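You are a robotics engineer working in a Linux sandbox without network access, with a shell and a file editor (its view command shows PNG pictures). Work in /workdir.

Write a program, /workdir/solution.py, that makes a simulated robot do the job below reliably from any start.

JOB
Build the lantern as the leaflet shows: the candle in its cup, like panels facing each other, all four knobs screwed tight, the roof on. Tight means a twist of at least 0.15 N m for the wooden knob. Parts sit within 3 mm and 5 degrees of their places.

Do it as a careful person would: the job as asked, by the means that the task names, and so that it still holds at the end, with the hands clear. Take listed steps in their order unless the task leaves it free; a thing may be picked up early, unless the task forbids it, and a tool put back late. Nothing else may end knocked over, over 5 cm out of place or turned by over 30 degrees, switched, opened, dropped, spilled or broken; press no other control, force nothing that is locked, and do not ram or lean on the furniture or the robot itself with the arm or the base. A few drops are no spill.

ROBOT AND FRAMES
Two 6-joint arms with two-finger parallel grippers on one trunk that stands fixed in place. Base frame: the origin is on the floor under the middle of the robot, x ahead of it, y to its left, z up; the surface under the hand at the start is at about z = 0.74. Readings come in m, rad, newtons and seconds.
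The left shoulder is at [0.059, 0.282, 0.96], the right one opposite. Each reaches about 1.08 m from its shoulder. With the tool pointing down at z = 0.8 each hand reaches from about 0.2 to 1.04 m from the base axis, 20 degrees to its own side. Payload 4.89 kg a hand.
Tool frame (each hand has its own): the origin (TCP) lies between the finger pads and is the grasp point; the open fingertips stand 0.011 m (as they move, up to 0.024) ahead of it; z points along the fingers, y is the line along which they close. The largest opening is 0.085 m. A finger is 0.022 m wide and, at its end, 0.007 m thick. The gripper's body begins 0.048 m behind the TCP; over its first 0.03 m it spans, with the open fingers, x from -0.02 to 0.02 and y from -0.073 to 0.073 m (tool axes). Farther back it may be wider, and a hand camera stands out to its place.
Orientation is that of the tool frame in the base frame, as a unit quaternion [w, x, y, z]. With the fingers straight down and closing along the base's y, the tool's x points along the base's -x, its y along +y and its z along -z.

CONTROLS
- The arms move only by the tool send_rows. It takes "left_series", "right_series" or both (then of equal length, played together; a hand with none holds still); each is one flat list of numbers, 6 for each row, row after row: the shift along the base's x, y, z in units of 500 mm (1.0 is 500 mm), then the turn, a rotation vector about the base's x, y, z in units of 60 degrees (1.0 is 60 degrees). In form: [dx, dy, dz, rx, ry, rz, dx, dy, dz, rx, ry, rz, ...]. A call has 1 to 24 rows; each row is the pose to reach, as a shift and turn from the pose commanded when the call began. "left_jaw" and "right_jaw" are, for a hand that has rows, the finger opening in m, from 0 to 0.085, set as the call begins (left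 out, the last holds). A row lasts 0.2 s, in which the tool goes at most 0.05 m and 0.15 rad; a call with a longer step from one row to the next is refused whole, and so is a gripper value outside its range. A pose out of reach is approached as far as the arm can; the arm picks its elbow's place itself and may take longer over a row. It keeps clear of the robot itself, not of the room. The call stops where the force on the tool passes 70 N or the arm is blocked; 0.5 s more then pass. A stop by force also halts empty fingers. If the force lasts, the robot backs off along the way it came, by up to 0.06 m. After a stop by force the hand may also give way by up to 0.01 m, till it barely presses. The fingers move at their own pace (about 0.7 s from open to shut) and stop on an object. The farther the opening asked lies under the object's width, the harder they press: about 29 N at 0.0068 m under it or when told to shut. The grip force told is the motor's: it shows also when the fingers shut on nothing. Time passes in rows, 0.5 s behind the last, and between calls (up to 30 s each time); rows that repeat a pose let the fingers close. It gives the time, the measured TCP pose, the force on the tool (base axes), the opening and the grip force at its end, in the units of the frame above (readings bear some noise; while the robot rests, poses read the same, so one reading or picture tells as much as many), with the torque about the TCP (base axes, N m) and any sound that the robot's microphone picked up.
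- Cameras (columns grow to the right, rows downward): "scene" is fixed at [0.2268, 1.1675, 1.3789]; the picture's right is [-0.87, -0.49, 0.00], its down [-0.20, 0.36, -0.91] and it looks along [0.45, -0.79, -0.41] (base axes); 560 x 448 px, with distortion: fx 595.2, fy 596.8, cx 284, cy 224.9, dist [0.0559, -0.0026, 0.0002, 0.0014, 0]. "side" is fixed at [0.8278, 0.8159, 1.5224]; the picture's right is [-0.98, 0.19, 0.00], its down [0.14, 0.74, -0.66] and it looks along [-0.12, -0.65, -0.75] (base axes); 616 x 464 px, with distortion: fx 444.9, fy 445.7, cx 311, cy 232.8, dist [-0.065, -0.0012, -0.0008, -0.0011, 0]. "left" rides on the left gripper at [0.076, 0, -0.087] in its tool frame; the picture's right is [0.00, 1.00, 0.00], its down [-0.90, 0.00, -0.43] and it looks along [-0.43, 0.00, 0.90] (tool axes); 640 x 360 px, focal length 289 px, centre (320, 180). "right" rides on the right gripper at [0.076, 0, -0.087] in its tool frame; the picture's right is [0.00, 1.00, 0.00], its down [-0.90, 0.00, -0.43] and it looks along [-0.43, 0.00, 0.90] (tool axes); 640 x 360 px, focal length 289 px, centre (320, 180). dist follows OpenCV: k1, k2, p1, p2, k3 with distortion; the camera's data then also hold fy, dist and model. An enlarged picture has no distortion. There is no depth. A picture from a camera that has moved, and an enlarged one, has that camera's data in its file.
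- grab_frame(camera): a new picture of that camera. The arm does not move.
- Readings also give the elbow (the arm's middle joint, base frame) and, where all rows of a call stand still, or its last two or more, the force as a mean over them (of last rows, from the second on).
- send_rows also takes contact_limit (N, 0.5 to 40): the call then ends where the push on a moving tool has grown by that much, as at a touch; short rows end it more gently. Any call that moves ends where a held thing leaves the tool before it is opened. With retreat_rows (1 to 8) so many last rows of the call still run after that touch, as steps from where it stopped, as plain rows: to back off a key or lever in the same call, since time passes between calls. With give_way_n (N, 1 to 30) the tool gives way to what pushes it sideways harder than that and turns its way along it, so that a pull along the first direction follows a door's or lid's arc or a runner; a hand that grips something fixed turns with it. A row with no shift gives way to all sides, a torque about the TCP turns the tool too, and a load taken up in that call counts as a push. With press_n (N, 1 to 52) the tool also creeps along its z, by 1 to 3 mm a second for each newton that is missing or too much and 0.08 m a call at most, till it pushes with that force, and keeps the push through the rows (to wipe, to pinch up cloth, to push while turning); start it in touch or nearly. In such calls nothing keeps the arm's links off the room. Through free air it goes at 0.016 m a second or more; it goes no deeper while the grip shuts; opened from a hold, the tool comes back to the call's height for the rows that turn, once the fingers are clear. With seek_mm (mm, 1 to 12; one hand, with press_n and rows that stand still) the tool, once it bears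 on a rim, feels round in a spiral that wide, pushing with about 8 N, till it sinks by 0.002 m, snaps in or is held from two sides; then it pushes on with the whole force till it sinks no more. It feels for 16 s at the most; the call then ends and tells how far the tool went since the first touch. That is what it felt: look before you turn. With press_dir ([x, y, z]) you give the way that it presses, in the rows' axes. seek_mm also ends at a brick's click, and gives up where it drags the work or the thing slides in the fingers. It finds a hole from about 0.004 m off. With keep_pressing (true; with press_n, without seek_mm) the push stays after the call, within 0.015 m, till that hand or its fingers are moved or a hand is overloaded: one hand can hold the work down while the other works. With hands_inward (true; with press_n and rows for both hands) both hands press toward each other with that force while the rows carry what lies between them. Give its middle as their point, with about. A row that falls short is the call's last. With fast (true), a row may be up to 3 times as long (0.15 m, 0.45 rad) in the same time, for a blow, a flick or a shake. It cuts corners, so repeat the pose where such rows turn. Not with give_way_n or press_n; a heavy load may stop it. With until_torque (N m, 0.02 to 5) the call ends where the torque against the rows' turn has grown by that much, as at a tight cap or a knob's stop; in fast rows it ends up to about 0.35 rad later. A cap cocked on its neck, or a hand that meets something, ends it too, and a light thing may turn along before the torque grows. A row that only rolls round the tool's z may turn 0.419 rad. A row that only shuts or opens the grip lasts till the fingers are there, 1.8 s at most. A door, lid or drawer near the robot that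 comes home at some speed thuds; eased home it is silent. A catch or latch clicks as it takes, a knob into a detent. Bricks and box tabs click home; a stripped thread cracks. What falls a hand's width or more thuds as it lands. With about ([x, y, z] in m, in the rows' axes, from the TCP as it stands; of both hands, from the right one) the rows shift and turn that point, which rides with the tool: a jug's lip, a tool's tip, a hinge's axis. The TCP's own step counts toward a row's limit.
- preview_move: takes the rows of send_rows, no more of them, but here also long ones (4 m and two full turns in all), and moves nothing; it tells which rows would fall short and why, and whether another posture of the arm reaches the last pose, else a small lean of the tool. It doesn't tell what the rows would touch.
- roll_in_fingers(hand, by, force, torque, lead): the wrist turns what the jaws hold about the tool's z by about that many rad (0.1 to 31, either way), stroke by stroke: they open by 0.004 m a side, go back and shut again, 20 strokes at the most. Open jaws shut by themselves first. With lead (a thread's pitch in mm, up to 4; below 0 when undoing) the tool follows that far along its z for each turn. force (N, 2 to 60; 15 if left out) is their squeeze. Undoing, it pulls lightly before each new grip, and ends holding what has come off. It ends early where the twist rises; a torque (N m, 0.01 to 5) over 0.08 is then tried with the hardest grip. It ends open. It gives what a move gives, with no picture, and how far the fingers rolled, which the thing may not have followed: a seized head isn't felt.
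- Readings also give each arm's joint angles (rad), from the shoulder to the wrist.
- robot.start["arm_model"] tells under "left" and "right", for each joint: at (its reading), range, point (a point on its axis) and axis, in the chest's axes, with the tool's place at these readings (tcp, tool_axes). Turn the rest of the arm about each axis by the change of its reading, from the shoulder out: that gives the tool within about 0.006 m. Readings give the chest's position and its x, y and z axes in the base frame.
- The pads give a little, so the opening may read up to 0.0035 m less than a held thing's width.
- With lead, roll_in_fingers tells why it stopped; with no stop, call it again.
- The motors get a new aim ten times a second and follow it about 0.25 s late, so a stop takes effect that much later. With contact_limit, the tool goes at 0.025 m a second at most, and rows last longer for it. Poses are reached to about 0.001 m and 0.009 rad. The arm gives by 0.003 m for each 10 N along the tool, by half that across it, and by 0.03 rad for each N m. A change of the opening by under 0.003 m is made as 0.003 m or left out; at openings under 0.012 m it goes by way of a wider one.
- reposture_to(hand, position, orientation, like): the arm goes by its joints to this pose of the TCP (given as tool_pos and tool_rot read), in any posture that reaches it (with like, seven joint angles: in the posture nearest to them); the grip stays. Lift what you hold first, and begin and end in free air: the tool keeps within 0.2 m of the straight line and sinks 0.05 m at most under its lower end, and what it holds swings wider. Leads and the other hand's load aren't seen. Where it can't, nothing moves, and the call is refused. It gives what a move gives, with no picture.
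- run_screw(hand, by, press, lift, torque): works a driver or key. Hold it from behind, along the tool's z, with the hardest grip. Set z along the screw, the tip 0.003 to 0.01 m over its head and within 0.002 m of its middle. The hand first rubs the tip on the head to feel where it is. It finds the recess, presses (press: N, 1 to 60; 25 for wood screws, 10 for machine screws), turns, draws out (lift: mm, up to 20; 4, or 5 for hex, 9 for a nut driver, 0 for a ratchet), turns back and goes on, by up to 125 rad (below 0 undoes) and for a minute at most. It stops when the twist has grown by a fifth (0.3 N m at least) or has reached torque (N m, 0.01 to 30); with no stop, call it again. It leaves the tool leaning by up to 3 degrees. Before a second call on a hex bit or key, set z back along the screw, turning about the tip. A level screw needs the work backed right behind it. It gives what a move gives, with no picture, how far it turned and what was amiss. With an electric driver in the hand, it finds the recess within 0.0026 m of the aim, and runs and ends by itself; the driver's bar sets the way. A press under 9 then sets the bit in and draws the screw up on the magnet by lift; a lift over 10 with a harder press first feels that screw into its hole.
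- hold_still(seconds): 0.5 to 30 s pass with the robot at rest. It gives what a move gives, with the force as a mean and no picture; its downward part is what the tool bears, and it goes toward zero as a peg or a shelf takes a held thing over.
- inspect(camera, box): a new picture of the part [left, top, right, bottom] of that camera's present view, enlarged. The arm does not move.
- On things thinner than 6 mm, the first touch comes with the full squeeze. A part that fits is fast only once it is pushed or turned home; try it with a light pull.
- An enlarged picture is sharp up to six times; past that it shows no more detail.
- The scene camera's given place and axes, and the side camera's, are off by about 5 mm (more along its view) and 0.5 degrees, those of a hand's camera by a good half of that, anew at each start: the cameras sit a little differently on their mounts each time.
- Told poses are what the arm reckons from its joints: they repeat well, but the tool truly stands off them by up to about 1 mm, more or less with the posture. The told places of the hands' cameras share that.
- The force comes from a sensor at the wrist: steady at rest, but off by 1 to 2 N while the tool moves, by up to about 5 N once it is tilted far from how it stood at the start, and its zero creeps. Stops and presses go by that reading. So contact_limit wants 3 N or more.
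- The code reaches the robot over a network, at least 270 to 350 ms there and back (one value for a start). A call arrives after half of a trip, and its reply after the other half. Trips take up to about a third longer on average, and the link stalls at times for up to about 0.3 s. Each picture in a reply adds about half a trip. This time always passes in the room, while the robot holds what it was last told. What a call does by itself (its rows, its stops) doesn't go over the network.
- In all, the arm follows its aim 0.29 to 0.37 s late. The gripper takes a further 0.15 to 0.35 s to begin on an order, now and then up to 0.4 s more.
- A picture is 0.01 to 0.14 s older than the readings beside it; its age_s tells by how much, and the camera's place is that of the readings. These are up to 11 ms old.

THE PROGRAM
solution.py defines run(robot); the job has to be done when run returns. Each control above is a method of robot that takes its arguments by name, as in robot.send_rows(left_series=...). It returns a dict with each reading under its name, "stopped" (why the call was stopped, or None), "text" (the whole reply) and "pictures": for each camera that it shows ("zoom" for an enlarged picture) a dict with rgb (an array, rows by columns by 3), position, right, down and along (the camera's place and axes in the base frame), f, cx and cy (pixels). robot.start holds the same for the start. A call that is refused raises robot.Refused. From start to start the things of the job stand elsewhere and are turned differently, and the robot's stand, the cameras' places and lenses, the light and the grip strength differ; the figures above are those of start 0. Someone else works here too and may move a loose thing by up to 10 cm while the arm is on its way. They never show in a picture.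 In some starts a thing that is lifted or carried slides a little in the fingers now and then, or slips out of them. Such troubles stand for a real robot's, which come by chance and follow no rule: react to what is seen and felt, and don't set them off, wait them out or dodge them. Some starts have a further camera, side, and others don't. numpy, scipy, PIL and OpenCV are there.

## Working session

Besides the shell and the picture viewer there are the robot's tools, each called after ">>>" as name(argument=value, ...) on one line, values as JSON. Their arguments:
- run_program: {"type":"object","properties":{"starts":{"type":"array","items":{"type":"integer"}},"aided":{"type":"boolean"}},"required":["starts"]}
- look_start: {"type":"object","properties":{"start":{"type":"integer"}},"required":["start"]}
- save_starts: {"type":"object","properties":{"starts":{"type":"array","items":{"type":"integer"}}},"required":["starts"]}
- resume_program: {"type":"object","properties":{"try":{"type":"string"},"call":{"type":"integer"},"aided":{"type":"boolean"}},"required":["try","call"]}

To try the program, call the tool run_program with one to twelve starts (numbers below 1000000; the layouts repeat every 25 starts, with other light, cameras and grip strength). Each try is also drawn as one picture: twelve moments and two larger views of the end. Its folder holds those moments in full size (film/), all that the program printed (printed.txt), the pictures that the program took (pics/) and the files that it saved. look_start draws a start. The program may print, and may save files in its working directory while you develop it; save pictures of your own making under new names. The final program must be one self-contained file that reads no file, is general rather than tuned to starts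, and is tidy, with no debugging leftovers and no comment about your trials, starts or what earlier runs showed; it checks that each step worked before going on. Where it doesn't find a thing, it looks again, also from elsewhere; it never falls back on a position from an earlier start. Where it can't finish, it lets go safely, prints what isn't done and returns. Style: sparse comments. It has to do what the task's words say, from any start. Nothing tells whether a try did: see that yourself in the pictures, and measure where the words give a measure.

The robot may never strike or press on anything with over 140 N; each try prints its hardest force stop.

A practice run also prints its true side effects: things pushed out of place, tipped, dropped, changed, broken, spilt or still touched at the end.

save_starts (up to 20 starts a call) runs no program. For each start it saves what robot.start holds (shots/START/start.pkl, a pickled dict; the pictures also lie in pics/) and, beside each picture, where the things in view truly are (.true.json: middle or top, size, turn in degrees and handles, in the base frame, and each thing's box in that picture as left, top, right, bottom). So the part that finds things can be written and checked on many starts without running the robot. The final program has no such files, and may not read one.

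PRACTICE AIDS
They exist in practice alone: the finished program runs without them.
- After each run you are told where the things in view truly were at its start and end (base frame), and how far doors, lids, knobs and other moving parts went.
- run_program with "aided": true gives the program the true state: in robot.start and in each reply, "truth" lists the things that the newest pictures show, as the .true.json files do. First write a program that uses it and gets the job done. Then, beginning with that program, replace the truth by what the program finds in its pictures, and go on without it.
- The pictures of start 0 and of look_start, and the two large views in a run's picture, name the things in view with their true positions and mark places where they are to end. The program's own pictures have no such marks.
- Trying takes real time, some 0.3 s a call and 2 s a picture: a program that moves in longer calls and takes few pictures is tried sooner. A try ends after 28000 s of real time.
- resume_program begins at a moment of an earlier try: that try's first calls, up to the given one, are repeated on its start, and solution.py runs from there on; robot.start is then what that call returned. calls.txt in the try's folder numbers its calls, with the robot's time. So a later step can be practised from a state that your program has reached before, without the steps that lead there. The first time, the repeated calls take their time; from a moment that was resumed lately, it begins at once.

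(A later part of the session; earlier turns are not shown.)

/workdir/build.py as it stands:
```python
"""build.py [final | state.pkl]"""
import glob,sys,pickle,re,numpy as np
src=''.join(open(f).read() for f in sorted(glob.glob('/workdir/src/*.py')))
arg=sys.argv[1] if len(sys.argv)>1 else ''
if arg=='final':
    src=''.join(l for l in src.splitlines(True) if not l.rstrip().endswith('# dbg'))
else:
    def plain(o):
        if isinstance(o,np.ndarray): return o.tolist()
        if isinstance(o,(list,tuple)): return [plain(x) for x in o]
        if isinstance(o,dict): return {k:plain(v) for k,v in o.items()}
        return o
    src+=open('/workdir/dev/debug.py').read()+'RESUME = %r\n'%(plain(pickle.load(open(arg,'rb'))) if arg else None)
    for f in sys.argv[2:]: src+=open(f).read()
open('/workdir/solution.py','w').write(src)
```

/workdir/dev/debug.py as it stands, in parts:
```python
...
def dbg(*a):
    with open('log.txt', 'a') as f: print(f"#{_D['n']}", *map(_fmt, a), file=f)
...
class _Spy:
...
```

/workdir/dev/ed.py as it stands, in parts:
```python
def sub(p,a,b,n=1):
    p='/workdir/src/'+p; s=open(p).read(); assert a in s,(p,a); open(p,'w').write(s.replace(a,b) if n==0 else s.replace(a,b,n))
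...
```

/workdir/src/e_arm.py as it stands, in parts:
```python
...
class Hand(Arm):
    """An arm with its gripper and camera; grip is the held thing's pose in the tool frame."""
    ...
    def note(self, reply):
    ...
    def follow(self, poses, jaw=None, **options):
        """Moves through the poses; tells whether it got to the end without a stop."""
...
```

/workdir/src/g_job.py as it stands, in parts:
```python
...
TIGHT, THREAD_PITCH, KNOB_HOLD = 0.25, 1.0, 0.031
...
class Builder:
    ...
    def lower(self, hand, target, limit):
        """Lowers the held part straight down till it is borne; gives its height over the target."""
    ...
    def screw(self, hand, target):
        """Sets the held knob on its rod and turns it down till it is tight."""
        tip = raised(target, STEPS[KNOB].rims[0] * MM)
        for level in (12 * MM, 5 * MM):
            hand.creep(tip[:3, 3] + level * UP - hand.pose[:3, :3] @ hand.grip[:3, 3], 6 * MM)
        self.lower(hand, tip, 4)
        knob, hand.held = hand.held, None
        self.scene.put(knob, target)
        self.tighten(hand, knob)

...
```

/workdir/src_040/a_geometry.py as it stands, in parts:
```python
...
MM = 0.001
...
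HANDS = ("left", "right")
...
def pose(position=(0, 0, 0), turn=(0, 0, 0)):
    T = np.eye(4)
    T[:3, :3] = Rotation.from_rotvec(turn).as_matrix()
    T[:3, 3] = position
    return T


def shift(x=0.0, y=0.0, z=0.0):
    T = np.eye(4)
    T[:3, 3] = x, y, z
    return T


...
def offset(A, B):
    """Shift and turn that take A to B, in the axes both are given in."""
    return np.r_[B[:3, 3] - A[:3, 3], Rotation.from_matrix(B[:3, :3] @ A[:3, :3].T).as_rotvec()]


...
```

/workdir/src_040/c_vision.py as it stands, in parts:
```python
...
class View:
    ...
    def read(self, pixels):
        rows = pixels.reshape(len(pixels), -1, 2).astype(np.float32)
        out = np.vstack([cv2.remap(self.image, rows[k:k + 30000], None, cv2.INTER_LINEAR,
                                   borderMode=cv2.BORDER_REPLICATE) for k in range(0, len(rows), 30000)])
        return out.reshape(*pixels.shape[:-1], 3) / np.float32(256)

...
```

>>> resume_program(try="runs/027_start63", call=439)

```text
start 63: the program ran to its end; ended at 1055 s after 3 calls; force stops 0; side effects: none; picture: runs/045_start63/film.png
truly, at the start (base frame, m): lantern base middle [0.688, 0.037, 0.815], turned 168.0 degrees; candle cup middle [0.688, -0.236, 0.749], turned 74.0 degrees; flameless candle middle [0.743, -0.145, 0.778], turned -115.0 degrees; corner post middle [0.701, 0.312, 0.795], turned -112.0 degrees; corner post middle [0.775, 0.315, 0.795], turned -55.0 degrees; corner post middle [0.89, 0.355, 0.795], turned -115.0 degrees; corner post middle [0.996, 0.333, 0.795], turned -83.0 degrees; arched panel middle [0.762, 0.215, 0.799], turned -90.0 degrees; crossed panel middle [0.804, 0.215, 0.799], turned -90.0 degrees; arched panel middle [0.846, 0.215, 0.799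], turned -90.0 degrees; crossed panel middle [0.888, 0.215, 0.799], turned -90.0 degrees; top frame middle [0.894, 0.022, 0.746], turned 21.0 degrees; lantern roof middle [0.661, -0.38, 0.771], turned 7.0 degrees; wooden knob middle [0.961, -0.369, 0.753], turned -29.0 degrees; wooden knob middle [0.912, -0.21, 0.753], turned -69.0 degrees; wooden knob middle [0.756, -0.361, 0.753], turned 13.0 degrees
truly, at the end (base frame, m): lantern base middle [0.688, 0.037, 0.815], turned 168.0 degrees; candle cup middle [0.688, 0.037, 0.771], turned 71.0 degrees; flameless candle middle [0.688, 0.037, 0.804], turned -173.0 degrees; corner post middle [0.752, 0.079, 0.817], turned -102.0 degrees; corner post middle [0.646, 0.101, 0.817], turned -102.0 degrees; corner post middle [0.73, -0.027, 0.817], turned -101.0 degrees; corner post middle [0.624, -0.005, 0.817], turned -101.0 degrees; arched panel middle [0.699, 0.09, 0.819], turned 168.0 degrees; crossed panel middle [0.635, 0.049, 0.819], turned 78.0 degrees; arched panel middle [0.677, -0.016, 0.819], turned -12.0 degrees; crossed panel middle [0.74, 0.026, 0.819], turned -102.0 degrees; top frame middle [0.689, 0.037, 0.878], turned -12.0 degrees; lantern roof middle [0.661, -0.38, 0.771], turned 7.0 degrees; wooden knob middle [0.961, -0.369, 0.753], turned -29.0 degrees; wooden knob middle [0.912, -0.21, 0.753], turned -69.0 degrees; wooden knob middle [0.648, 0.053, 0.897], turned 99.0 degrees
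[0.6438 0.0977 0.9198]
start [0. 0. 0.] F [-0.1 -0.1  1.2] w 0.0248 stopped in row 7 (right hand): the force on the to
8N [0. 0. 0.] F [-0.2 -0.3  1.3] w 0.0248 stopped in row 6 (right hand): the force on the to
8N [0. 0. 0.] F [-0.4  0.1  1.5] w 0.0248 stopped in row 6 (right hand): the force on the to
roll [ 0.4 -1.2 -3. ] F [-0.6 -0.5  0.1] w 0.0 the grip shut on nothing
['clock: 1055.2', 'fingers rolled: 2.618', 'strokes: 2', 'stopped: the grip shut on nothing']
```

```bash
cd /workdir && cat > exp/knobprobe.py <<'E'
MODE=2
def run(robot):
    robot=_Spy(robot); name=[n for n in HANDS if 0.02<robot.start[n+'_grip_width']<0.03][0]; h=Hand(robot,name); p0=h.pose[:3,3].copy()
    def show(tag): print(tag,((h.pose[:3,3]-p0)*1000).round(1),'F',h.force.round(1),'w',h.opening,(h.stopped or '')[:250])
    print(p0); show('start')
    if MODE==2: h.follow([h.pose]*2,press_n=8,seek_mm=4); show('seek')
    r=h.note(robot.roll_in_fingers(hand=name, by=10, force=15, torque=TIGHT, lead=1.0)); show('roll')
    print([l[:150] for l in r['text'].split('\n') if not l.startswith(('left', 'right', 'chest'))])
E
python3 build.py '' exp/knobprobe.py; grep -n "#43[0-9]" runs/027_start63/log.txt | cut -c1-260
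```

```text
608:#430 R (755.6 -362.3 794.7|-144.3 t0.4) w24.8 F[0.0, 0.1, -0.3] T[0.01, 0.0, 0.02] rows 4 {} (755.9 -362.3 794.6|-144.3 t0.4)
609:#431 R (711.7 -214.9 941.0|-144.7 t0.4) w24.8 F[-0.1, -0.3, -0.1] T[0.06, -0.01, 0.03] rows 22 {} (711.9 -215.1 941.0|-144.9 t0.3)
610:#432 R (597.0 39.8 943.6|-146.2 t0.4) w24.8 F[-0.4, -0.3, 0.0] T[0.06, -0.07, 0.01] rows 22 {} (596.7 39.8 944.3|-146.2 t0.3)
611:#433 R (646.3 100.4 944.7|-146.8 t0.3) w24.8 F[-0.1, -0.5, -0.1] T[0.08, -0.03, 0.0] rows 9 {} (646.4 100.3 944.7|-146.6 t0.4)
612:#434 R (646.3 100.3 944.8|-146.8 t0.3) w24.8 F[-0.5, -0.3, -0.3] T[0.05, -0.05, 0.02] rows 1 {} (646.3 100.4 944.7|-146.8 t0.3)
613:#436   grip knob <0.06 -0.00 -0.67|-0.06 0.16 0.01> q 0.72 0.70 n 113
614:#436   lantern (686.4 35.1 740.2|78.3 t0.1) <-1.81 -1.37 -0.59|0.03 -0.04 -0.02> q 0.44 n 426
615:#436   near <-0.47 -0.36 -0.07|0.01 -0.01 0.15> q 0.22 n 18
616:#437 R (644.8 99.7 929.8|-146.8 t0.3) w24.8 F[-0.4, -0.2, 0.0] T[0.05, -0.06, 0.04] rows 3 {'contact_limit': 6} (644.2 98.6 929.9|-146.8 t0.2)
617:#438 R (644.3 97.8 922.3|-146.8 t0.3) w24.8 F[-0.2, -0.2, 0.3] T[0.04, -0.02, 0.03] rows 2 {'contact_limit': 6} (644.5 98.3 922.8|-146.8 t0.3)
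618:#439 TEXT ["stopped in row 7 (right hand): the force on the tool changed by as much as was asked; the commanded pose now lies on the row's line, as far along as the tool got"]
619:#439 R (644.1 97.9 919.9|-146.8 t0.3) w24.8 F[-0.1, -0.1, 1.2] T[0.02, 0.02, 0.02] STOP[stopped in row 7 (right hand): the force on the tool changed by as much as was asked; the commanded pose now lies on the row's line, as far along as the tool got] rows 
620:#439   lowered <-0.46 -1.03 2.47|-0.01 0.21 -0.09>
```

>>> resume_program(try="runs/027_start63", call=439)

```text
start 63: the program ran to its end; ended at 1076 s after 2 calls; force stops 0; side effects: none; picture: runs/046_start63/film.png
truly, at the start (base frame, m): lantern base middle [0.688, 0.037, 0.815], turned 168.0 degrees; candle cup middle [0.688, -0.236, 0.749], turned 74.0 degrees; flameless candle middle [0.743, -0.145, 0.778], turned -115.0 degrees; corner post middle [0.701, 0.312, 0.795], turned -112.0 degrees; corner post middle [0.775, 0.315, 0.795], turned -55.0 degrees; corner post middle [0.89, 0.355, 0.795], turned -115.0 degrees; corner post middle [0.996, 0.333, 0.795], turned -83.0 degrees; arched panel middle [0.762, 0.215, 0.799], turned -90.0 degrees; crossed panel middle [0.804, 0.215, 0.799], turned -90.0 degrees; arched panel middle [0.846, 0.215, 0.799], turned -90.0 degrees; crossed panel middle [0.888, 0.215, 0.799], turned -90.0 degrees; top frame middle [0.894, 0.022, 0.746], turned 21.0 degrees; lantern roof middle [0.661, -0.38, 0.771], turned 7.0 degrees; wooden knob middle [0.961, -0.369, 0.753], turned -29.0 degrees; wooden knob middle [0.912, -0.21, 0.753], turned -69.0 degrees; wooden knob middle [0.756, -0.361, 0.753], turned 13.0 degrees
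truly, at the end (base frame, m): lantern base middle [0.685, 0.038, 0.815], turned 168.0 degrees; candle cup middle [0.686, 0.039, 0.771], turned 70.0 degrees; flameless candle middle [0.685, 0.039, 0.804], turned -173.0 degrees; corner post middle [0.749, 0.08, 0.817], turned -102.0 degrees; corner post middle [0.644, 0.103, 0.817], turned -102.0 degrees; corner post middle [0.727, -0.026, 0.817], turned -101.0 degrees; corner post middle [0.621, -0.003, 0.817], turned -101.0 degrees; arched panel middle [0.696, 0.091, 0.819], turned 167.0 degrees; crossed panel middle [0.632, 0.051, 0.819], turned 78.0 degrees; arched panel middle [0.674, -0.014, 0.819], turned -12.0 degrees; crossed panel middle [0.737, 0.027, 0.819], turned -102.0 degrees; top frame middle [0.686, 0.038, 0.878], turned -12.0 degrees; lantern roof middle [0.661, -0.38, 0.771], turned 7.0 degrees; wooden knob middle [0.961, -0.369, 0.753], turned -29.0 degrees; wooden knob middle [0.912, -0.21, 0.753], turned -69.0 degrees; wooden knob middle [0.644, 0.102, 0.901], turned 157.0 degrees
[0.6438 0.0977 0.9198]
start [0. 0. 0.] F [-0.1 -0.1  1.2] w 0.0248 stopped in row 7 (right hand): the force on the tool changed by as much as was asked; the commanded pose now lies on the row's line, as far along as the tool got
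seek [-0.3  3.7 -0.5] F [-3.1 -6.1  0.7] w 0.0248 stopped in row 2 (right hand): it sank and bears again, or is held from two sides; the commanded pose is now the measured one
roll [ 0.   4.8 -2.4] F [-0.5 -0.3 -0.1] w 0.0385 
['clock: 1075.5', 'fingers rolled: 10.001', 'strokes: 5']
```

```bash
cd /workdir && for r in 041_start105 024_start32; do echo == $r; grep -n -B14 "shut on nothing" runs/$r/log.txt | head -40 | cut -c1-220; done; sed -n 425,472p src/g_job.py
```

```text
== 041_start105
579-#406   width 0.0248
580-#407 R (806.5 -547.1 795.2|157.6 t0.2) w24.8 F[0.2, 0.2, 0.3] T[-0.03, 0.02, 0.0] rows 4 {} (806.5 -547.0 794.9|157.6 t0.2)
581-#408 R (754.4 -452.1 938.8|164.8 t0.1) w24.8 F[0.8, -0.4, 0.0] T[0.06, 0.11, 0.0] rows 22 {} (754.1 -452.1 939.1|165.0 t0.1)
582-#409 R (659.7 -238.6 942.7|-172.8 t0.2) w24.8 F[0.9, 0.4, 0.3] T[-0.06, 0.11, 0.0] rows 22 {} (659.6 -238.2 943.0|-172.7 t0.1)
583-#410 R (646.3 -57.0 945.5|-151.0 t0.2) w24.8 F[0.5, -0.6, 0.1] T[0.07, 0.06, 0.01] rows 20 {} (646.7 -57.4 945.3|-151.0 t0.1)
584-#411 R (646.3 -57.1 945.5|-151.0 t0.2) w24.8 F[0.6, -0.6, 0.1] T[0.07, 0.08, 0.0] rows 1 {} (646.3 -57.0 945.5|-151.0 t0.2)
585-#413   grip knob <-0.56 -0.01 0.17|0.30 -0.06 -0.03> q 0.81 0.83 n 114
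586-#413   lantern (714.1 -19.5 741.3|-16.3 t0.1) <0.35 0.78 -0.58|0.11 0.04 -0.30> q 0.64 n 391
587-#413   near <-0.29 0.13 0.00|-0.00 -0.00 -0.00> q 0.84 n 48
588-#414 R (646.3 -57.9 930.5|-151.0 t0.2) w24.8 F[0.5, 0.0, 1.1] T[0.01, 0.07, 0.01] rows 3 {'contact_limit': 6} (646.2 -57.0 930.7|-151.0 t0.3)
589-#415 R (646.9 -56.9 923.7|-151.0 t0.2) w24.8 F[0.7, 0.1, 0.2] T[0.0, 0.1, 0.02] rows 2 {'contact_limit': 6} (646.7 -56.5 923.5|-151.0 t0.2)
590-#416 TEXT ["stopped in row 5 (right hand): the force on the tool changed by as much as was asked; the commanded pose now lies on the row's line, as far along as the tool got"]
591-#416 R (646.0 -57.4 921.2|-151.0 t0.6) w24.8 F[-1.0, -2.7, 0.1] T[-0.08, 0.14, 0.0] STOP[stopped in row 5 (right hand): the force on the tool changed by as much as was asked; the commanded pose now lies on the row's 
592-#416   lowered <-0.47 -0.92 2.30|-0.65 0.37 0.33>
593:#417 TEXT ['heard: thud, thud, thud', 'fingers rolled: 2.793', 'strokes: 2', 'stopped: the grip shut on nothing']
594:#417 R (646.8 -58.2 918.0|-131.1 t0.7) w0.0 F[0.3, -0.7, 0.3] T[0.11, 0.03, 0.02] STOP[the grip shut on nothing] roll [ 0.     -0.0019  0.0327]
== 024_start32
676-#518   width 0.0249
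677-#519 R (855.2 -404.4 792.9|164.5 t0.1) w24.9 F[0.1, 0.8, -0.4] T[-0.12, 0.03, -0.01] rows 4 {} (855.2 -404.2 792.6|164.5 t0.1)
678-#520 R (792.2 -278.3 939.0|173.7 t0.3) w24.9 F[0.2, 0.5, -0.4] T[-0.06, 0.02, 0.02] rows 22 {} (792.3 -278.1 938.8|173.6 t0.1)
679-#521 R (731.5 -150.7 943.2|-151.8 t0.3) w24.9 F[-0.3, 0.0, -0.7] T[0.0, -0.05, 0.01] rows 22 {} (731.8 -151.1 943.3|-151.9 t0.2)
680-#522 R (733.1 -108.6 943.7|-146.6 t0.5) w24.9 F[-0.4, 0.2, -0.7] T[-0.01, -0.07, 0.0] rows 5 {} (733.0 -108.5 943.7|-146.4 t0.2)
681-#523 R (733.1 -108.7 943.7|-146.6 t0.5) w24.9 F[-0.4, 0.0, -0.9] T[0.01, -0.06, 0.0] rows 1 {} (733.1 -108.6 943.7|-146.6 t0.5)
682-#525   grip knob <0.30 -0.10 -2.04|0.17 0.08 0.06> q 0.34 0.37 n 111
683-#525   lantern (689.6 -44.9 741.0|78.6 t0.2) <-0.05 -0.04 0.15|-0.04 0.00 0.05> q 0.57 n 604
684-#525   near <-0.01 -0.21 -0.02|0.01 0.00 -0.03> q 0.40 n 14
685-#526 R (733.8 -107.7 927.7|-146.6 t0.5) w24.9 F[0.0, 0.8, -0.8] T[-0.12, -0.01, 0.02] rows 3 {'contact_limit': 6} (733.5 -108.6 927.9|-146.6 t0.4)
686-#527 R (733.0 -108.4 920.3|-146.6 t0.5) w24.9 F[0.3, 0.9, 0.1] T[-0.14, 0.05, 0.01] rows 2 {'contact_limit': 6} (732.9 -108.2 920.7|-146.6 t0.5)
687-#528 TEXT ["stopped in row 7 (right hand): the force on the tool changed by as much as was asked; the commanded pose now lies on the row's line, as far along as the tool got"]
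688-#528 R (732.9 -108.4 918.1|-146.6 t0.5) w24.9 F[0.2, 1.1, 0.7] T[-0.18, 0.03, 0.03] STOP[stopped in row 7 (right hand): the force on the tool changed by as much as was asked; the commanded pose now lies on the row's 
689-#528   lowered <-0.21 0.19 2.25|0.24 -0.13 -0.28>
690:#529 TEXT ['heard: thud, thud, thud', 'fingers rolled: 6.109', 'strokes: 3', 'stopped: the grip shut on nothing']
691:#529 R (733.8 -107.9 914.8|-136.7 t0.5) w0.0 F[0.1, 0.7, -0.3] T[-0.08, 0.03, 0.02] STOP[the grip shut on nothing] roll [0.0015 0.0011 0.03  ]
        loose = sorted(scene.loose(kind), key=lambda t: min(norm(t.pose[:2, 3] - h.shoulder[:2]) for h in self.hands))
        if not loose:
            raise Trouble(f"no {kind.name} is found")
        thing = loose[0]
        thing.moves += 1
        if thing.moves > 6:
            raise Trouble(f"the {kind.name} cannot be brought to the lantern")
        rehearsal = kind is FRAME and thing.spread is RESTING and self.plan_building(thing)
        if rehearsal:
            # The held frame hides the lantern from the hand's camera.
            self.travel(rehearsal.hand, raised(rehearsal.target @ rehearsal.grasp, rehearsal.hover))
            self.measure_lantern([rehearsal.hand.look()])
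        try:
            plan = self.carry(thing, lambda: self.plan_righting(thing) if thing.fallen else (
                self.plan_building(thing) or self.plan_aside(thing, then=lambda: self.plan_building(thing))))
        except Blocked:
            if self.make_room(thing):
                return
            raise
        if lowest(thing.shape, plan.target) < TABLE + 0.01:
            thing.spread = RESTING
            self.set_down(plan.hand, plan.target)
        else:
            self.insert(plan.hand, inv(scene.base.pose) @ plan.target)

    def aim(self, hand, seat):
        """Looks at the held part and at what it fits into; gives the pose where the part is to sit, or None."""
        scene, thing = self.scene, hand.held
        step = STEPS[thing.kind]
        hand.move([hand.pose])
        wide = hand.look()
        rim, held = raised(scene.base.pose @ seat, step.rims[0] * MM), hand.pose @ hand.grip
        foot = thing.shape.vertices * [1, 1, 0]
        near = [hand.close_up(wide, np.vstack([apply(rim, foot), apply(held, thing.shape.vertices)]))]
        if thing.kind in PANELS:
            corner = foot[norm(apply(held, foot) - wide.camera[:3, 3]).argmin()] + square(0.04, 0)
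            near.append(hand.close_up(wide, np.vstack([apply(rim, corner), apply(held, corner)])))
        self.measure_grip(hand, near)
        self.measure_lantern([wide], slack=3.5 * MM * (thing.kind is FRAME))
        if thing.kind is KNOB:
            expected = scene.base.pose @ seat
            fit = locate(near, STUB, expected, 4 * MM, 0, [(thing.shape, hand.pose @ hand.grip)], IN_PLACE)
            dbg('  near', offset(expected, fit.pose), 'q %.2f n %d' % (fit.quality, fit.count))  # dbg
            dbg_draw('near', near, [(STUB, fit.pose)], [])  # dbg
            least = 0.5 if norm(offset(expected, fit.pose)[:2]) < 1.5 * MM else 0.62
            return fit.pose if fit.quality > least and fit.count > 40 else None
        hosts = [scene.base] if step.host is BASE else [
            part for part in scene.built(step.host) if norm(part.seat[:2, 3] - seat[:2, 3]) < 0.08]
```

```bash
cd /workdir && cat dev/knobs.py; python3 dev/knobs.py 16 | tail -30; grep -n "def knob_hold" -A8 src/*.py; grep -n "def put" -A14 src/*.py;  grep -n "def seat" -A14 src/*.py; grep -n "def leeway" -A4 src/*.py
```

```text
import glob,re,numpy as np,sys
rows=[]
for d in sorted(glob.glob('/workdir/runs/0*_start*')):
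    run=d.split('/')[-1]
    if int(run[:3])<int(sys.argv[1]): continue
    try: L=open(d+'/log.txt').read().splitlines()
    except: continue
    for i,l in enumerate(L):
        if '  lowered' in l and i+2<len(L) and 'fingers rolled' in L[i+1]:
            o=[float(x) for x in re.findall(r'-?\d+\.\d+',l)]
            F=[np.array(eval(re.search(r'F(\[.*?\])',x)[1])) for x in L[i-5:i] if ' F[' in x]
            stop='STOP' in L[i-1]
            g=[x for x in L[:i] if '  grip knob' in x][-1]; g=[float(x) for x in re.findall(r'-?\d+\.\d+',g)]
            n=[x for x in L[:i] if '  near' in x][-1]; n=[float(x) for x in re.findall(r'-?\d+\.\d+',n)]
            rows.append((o[2],run,l.split()[0],o[:2],np.round(F[-1]-F[-2],1).tolist(),stop,g[:3],g[3:5],n[:3],L[i+1][L[i+1].index('['):][:70],L[i+2][L[i+2].rindex('['):]))
rows.sort()
print(len(rows),np.percentile([r[0] for r in rows],[0,1,5,25,50,75,95,99,100]))
for r in rows[:4]+rows[len(rows)//2:len(rows)//2+4]+rows[-12:]: print(*r)
print('odd')
for r in rows:
    if 'rolled: 10.0' not in r[9]: print(*r)
225 [-1.08   -0.6756 -0.318   0.12    0.46    0.8     1.754   2.4136  2.77  ]
-1.08 016_start18 #399 [-0.13, 0.12] [-1.7, -0.1, 1.1] True [1.13, -0.03, 0.29] [0.21, -0.09] [-0.03, -0.38, 0.0] ['fingers rolled: 10.001', 'strokes: 5'] [0.0001 0.     0.0316]
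-0.88 016_start18 #333 [-1.14, -0.45] [0.0, -0.2, 0.7] True [1.15, -0.03, -1.6] [0.02, -0.19] [-0.44, -0.38, -0.21] ['fingers rolled: 10.001', 'strokes: 5'] [-0.0003 -0.0003  0.0303]
-0.69 016_start17 #374 [0.39, 0.85] [-0.1, 0.5, 0.5] True [1.11, 0.0, -0.65] [0.14, 0.28] [-0.06, -0.31, -0.04] ['fingers rolled: 10.001', 'strokes: 5'] [0.001  0.0016 0.0299]
-0.63 029_start73 #658 [0.32, 0.45] [3.4, 1.9, -1.7] True [-0.44, -0.06, 0.4] [0.15, 0.14] [0.11, 0.09, 0.12] ['fingers rolled: 10.001', 'strokes: 5'] [0.0008 0.0012 0.0316]
0.46 030_start81 #459 [-0.55, -1.01] [0.1, 0.4, 0.4] True [0.08, -0.03, 0.11] [0.44, 0.08] [0.28, -0.72, 0.07] ['fingers rolled: 10.001', 'strokes: 5'] [ 0.0005 -0.0006  0.0324]
0.47 027_start52 #494 [0.05, -0.47] [-0.1, 0.3, -0.6] True [1.99, -0.02, -2.07] [0.12, 0.28] [-0.01, -0.64, -0.07] ['fingers rolled: 10.001', 'strokes: 5'] [0.0003 0.0002 0.0299]
0.47 027_start53 #625 [-0.1, 0.34] [-2.1, 1.3, -0.1] True [0.11, 0.0, -1.11] [-0.02, 0.12] [0.2, 0.48, -0.01] ['fingers rolled: 10.001', 'strokes: 5'] [0.0001 0.0006 0.0309]
0.47 029_start69 #432 [0.5, -0.45] [-0.2, -0.2, 0.5] True [-0.05, 0.04, -0.24] [-0.09, 0.02] [0.25, -0.38, 0.03] ['fingers rolled: 10.001', 'strokes: 5'] [ 0.0013 -0.0006  0.0319]
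1.77 027_start65 #457 [-1.01, 0.4] [0.2, -0.1, -0.4] True [1.07, 0.02, -1.3] [-0.05, 0.02] [-0.44, -0.41, -0.09] ['fingers rolled: 10.001', 'strokes: 5'] [-0.0006  0.0007  0.0322]
1.79 040_start96 #629 [-1.93, 0.34] [-3.5, 0.2, -2.1] True [-0.73, -0.02, 0.09] [-0.06, 0.01] [0.98, 0.5, 0.07] ['fingers rolled: 10.001', 'strokes: 5'] [-0.0014 -0.0002  0.0371]
1.85 029_start73 #633 [0.54, -0.19] [0.8, -1.7, -0.4] True [0.53, -0.15, 1.12] [0.65, -0.04] [0.21, -0.13, 0.15] ['fingers rolled: 10.001', 'strokes: 5'] [ 0.0005 -0.0002  0.0351]
2.2 024_start44 #407 [0.09, 0.16] [0.4, 0.4, -0.6] True [0.32, 0.02, -0.74] [-0.12, 0.08] [-0.5, -0.11, -0.06] ['fingers rolled: 10.001', 'strokes: 5'] [ 0.0012 -0.0001  0.033 ]
2.25 024_start32 #528 [-0.21, 0.19] [-0.1, 0.2, 0.6] True [0.3, -0.1, -2.04] [0.17, 0.08] [-0.01, -0.21, -0.02] ['heard: thud, thud, thud', 'fingers rolled: 6.109', 'strokes: 3', 'st [0.0015 0.0011 0.03  ]
2.27 027_start53 #469 [-0.05, -0.67] [-1.6, 0.1, 0.0] True [0.2, 0.02, -1.75] [-0.06, 0.3] [0.46, -0.73, 0.03] ['fingers rolled: 10.001', 'strokes: 5'] [ 0.0005 -0.0008  0.0331]
2.3 041_start105 #416 [-0.47, -0.92] [-1.7, -2.8, -0.1] True [-0.56, -0.01, 0.17] [0.3, -0.06] [-0.29, 0.13, 0.0] ['heard: thud, thud, thud', 'fingers rolled: 2.793', 'strokes: 2', 'st [ 0.     -0.0019  0.0327]
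2.33 027_start65 #506 [-0.69, -0.27] [-0.4, 0.2, 0.4] True [1.22, 0.03, -1.24] [-0.08, -0.03] [-0.29, 0.71, -0.08] ['fingers rolled: 10.001', 'strokes: 5'] [-0.0007  0.0004  0.0335]
2.33 034_start87 #833 [-0.46, -0.14] [1.5, -3.4, 0.1] True [-0.05, -0.01, -0.11] [-0.11, 0.17] [0.45, -0.39, 0.05] ['fingers rolled: 10.001', 'strokes: 5'] [ 0.0011 -0.0014  0.0348]
2.44 024_start51 #435 [-0.02, -0.34] [0.0, -0.4, -3.0] True [2.15, 0.04, -2.48] [-0.08, -0.14] [0.0, -0.16, 0.02] ['fingers rolled: 10.001', 'strokes: 5'] [ 0.0013 -0.0003  0.034 ]
2.47 027_start63 #439 [-0.46, -1.03] [0.1, 0.1, 0.9] True [0.06, -0.0, -0.67] [-0.06, 0.16] [-0.47, -0.36, -0.07] ['fingers rolled: 2.618', 'strokes: 2', 'stopped: the grip shut on not [-0.0005 -0.0009  0.0327]
2.77 041_start106 #367 [-1.63, -0.09] [-2.4, 1.1, -0.8] True [0.5, 0.04, 0.41] [-0.1, -0.17] [2.77, -1.17, 0.14] ['fingers rolled: 10.001', 'strokes: 5'] [-0.0014 -0.0002  0.0348]
odd
2.25 024_start32 #528 [-0.21, 0.19] [-0.1, 0.2, 0.6] True [0.3, -0.1, -2.04] [0.17, 0.08] [-0.01, -0.21, -0.02] ['heard: thud, thud, thud', 'fingers rolled: 6.109', 'strokes: 3', 'st [0.0015 0.0011 0.03  ]
2.3 041_start105 #416 [-0.47, -0.92] [-1.7, -2.8, -0.1] True [-0.56, -0.01, 0.17] [0.3, -0.06] [-0.29, 0.13, 0.0] ['heard: thud, thud, thud', 'fingers rolled: 2.793', 'strokes: 2', 'st [ 0.     -0.0019  0.0327]
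2.47 027_start63 #439 [-0.46, -1.03] [0.1, 0.1, 0.9] True [0.06, -0.0, -0.67] [-0.06, 0.16] [-0.47, -0.36, -0.07] ['fingers rolled: 2.618', 'strokes: 2', 'stopped: the grip shut on not [-0.0005 -0.0009  0.0327]
src/g_job.py:42:def knob_hold(knob, turn):
src/g_job.py-43-    """The tool's pose for turning a knob that sits on its rod."""
src/g_job.py-44-    return shift(*knob.pose[:3, 3] + KNOB_HOLD * UP) @ rot_z(turn) @ DOWN
src/g_job.py-45-
src/g_job.py-46-
src/g_job.py-47-class Blocked(Trouble):
src/g_job.py-48-    """No way is found to take a thing."""
src/g_job.py-49-
src/g_job.py-50-
src/f_plan.py:114:    def put(self, thing, T):
src/f_plan.py-115-        thing.pose = T
src/f_plan.py-116-        for part in self.things:
src/f_plan.py-117-            if thing.kind is BASE and part.seat is not None:
src/f_plan.py-118-                part.pose = T @ part.seat
src/f_plan.py-119-
src/f_plan.py-120-    def seat(self, thing, seat, seen):
src/f_plan.py-121-        """Counts a part as built in; a knob keeps the turn that it was seen with."""
src/f_plan.py-122-        thing.seat = seat @ rot_z(heading(inv(self.base.pose @ seat) @ seen) * (thing.kind is KNOB))
src/f_plan.py-123-        thing.pose = self.base.pose @ thing.seat
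src/f_plan.py-124-
src/f_plan.py-125-    def bodies(self, *without):
src/f_plan.py-126-        return [(thing.shape, thing.pose) for thing in self.things if thing not in without]
src/f_plan.py-127-
src/f_plan.py-128-    def clearance(self, hand, T, opening, bodies, load=None):
src/f_plan.py:120:    def seat(self, thing, seat, seen):
src/f_plan.py-121-        """Counts a part as built in; a knob keeps the turn that it was seen with."""
src/f_plan.py-122-        thing.seat = seat @ rot_z(heading(inv(self.base.pose @ seat) @ seen) * (thing.kind is KNOB))
src/f_plan.py-123-        thing.pose = self.base.pose @ thing.seat
src/f_plan.py-124-
src/f_plan.py-125-    def bodies(self, *without):
src/f_plan.py-126-        return [(thing.shape, thing.pose) for thing in self.things if thing not in without]
src/f_plan.py-127-
src/f_plan.py-128-    def clearance(self, hand, T, opening, bodies, load=None):
src/f_plan.py-129-        """The room round the arm at tool pose T, and round its load (a shape and its grip)."""
src/f_plan.py-130-        shape = gripper(round(max(opening, 0) / MM))
src/f_plan.py-131-        if lowest(shape, T) < TABLE + 1.2 * MM:
src/f_plan.py-132-            return -1.0
src/f_plan.py-133-        points = hand.forward(hand.joints(T))[1]
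src/f_plan.py-134-        points = points[points[:, 2] < TABLE + 0.22 + ARM_RADIUS]
src/g_job.py:37:def leeway(rim):
src/g_job.py-38-    """How far a part's height may be misjudged before it is unclear on which side of a rim it is."""
src/g_job.py-39-    return np.clip(0.6 * rim, 2.4 * MM, 7.5 * MM)
src/g_job.py-40-
src/g_job.py-41-
```

```bash
cd /workdir && python3 - <<'E'
exec(open('dev/ed.py').read())
sub('g_job.py','''        self.lower(hand, tip, 4)
        knob, hand.held = hand.held, None
''','''        if self.lower(hand, tip, 4) > MM:
            # It may be resting on the rod's end: feel round for the hole before the fingers first open.
            hand.follow([hand.pose] * 2, press_n=8, seek_mm=4)
            dbg('  sought', offset(tip, hand.pose @ hand.grip))  # dbg
            target = shift(*offset(target, hand.pose @ hand.grip)[:2], 0) @ target
        knob, hand.held = hand.held, None
''')
E
grep -n "^def offset" -A6 src/a_geometry.py; grep -n "^def shift" -A4 src/a_geometry.py; ls runs/041_start105/state* runs/027_start63/state* | tail -40; cat exp/resurvey.py; grep -n "=====" runs/041_start105/log.txt
```

```text
69:def offset(A, B):
70-    """Shift and turn that take A to B, in the axes both are given in."""
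71-    return np.r_[B[:3, 3] - A[:3, 3], Rotation.from_matrix(B[:3, :3] @ A[:3, :3].T).as_rotvec()]
72-
73-
74-def moved(T, twist):
75-    out = pose(turn=twist[3:]) @ T
31:def shift(x=0.0, y=0.0, z=0.0):
32-    T = np.eye(4)
33-    T[:3, 3] = x, y, z
34-    return T
35-
runs/027_start63/state0042.pkl
runs/027_start63/state0091.pkl
runs/027_start63/state0137.pkl
runs/027_start63/state0158.pkl
runs/027_start63/state0176.pkl
runs/027_start63/state0197.pkl
runs/027_start63/state0216.pkl
runs/027_start63/state0260.pkl
runs/027_start63/state0282.pkl
runs/027_start63/state0304.pkl
runs/027_start63/state0329.pkl
runs/027_start63/state0353.pkl
runs/027_start63/state0382.pkl
runs/027_start63/state0401.pkl
runs/027_start63/state0424.pkl
runs/027_start63/state0480.pkl
runs/027_start63/state0520.pkl
runs/027_start63/state0562.pkl
runs/041_start105/state0079.pkl
runs/041_start105/state0096.pkl
runs/041_start105/state0138.pkl
runs/041_start105/state0158.pkl
runs/041_start105/state0178.pkl
runs/041_start105/state0199.pkl
runs/041_start105/state0219.pkl
runs/041_start105/state0241.pkl
runs/041_start105/state0269.pkl
runs/041_start105/state0289.pkl
runs/041_start105/state0311.pkl
runs/041_start105/state0330.pkl
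runs/041_start105/state0352.pkl
runs/041_start105/state0376.pkl
runs/041_start105/state0401.pkl
runs/041_start105/state0533.pkl
runs/041_start105/state0557.pkl
RESURVEY = True
121:#79 ===== cup cpu 34 rss 302
145:#96 ===== candle cpu 36 rss 316
196:#138 ===== candle cpu 45 rss 316
224:#158 ===== post cpu 46 rss 344
253:#178 ===== post cpu 47 rss 344
283:#199 ===== post cpu 49 rss 344
312:#219 ===== post cpu 51 rss 344
343:#241 ===== arched panel cpu 53 rss 344
384:#269 ===== arched panel cpu 55 rss 344
411:#289 ===== crossed panel cpu 56 rss 344
440:#311 ===== crossed panel cpu 58 rss 344
466:#330 ===== top frame cpu 60 rss 344
496:#352 ===== knob cpu 62 rss 344
532:#376 ===== knob cpu 64 rss 344
569:#401 ===== knob cpu 66 rss 344
708:#533 ===== knob cpu 106 rss 344
744:#557 ===== knob cpu 108 rss 362
```

```bash
cd /workdir && python3 build.py && python3 -c "import ast;ast.parse(open('solution.py').read())" && timeout 500 python3 dev/mock.py 3 2>&1 | tail -3
```

```text
3 ok cpu 11 rows 1841 base (733.3 12.5 740.0|142.0 t0.0) str 0.0 pulls 1 blk [] staged [] maxcost 1.26
```

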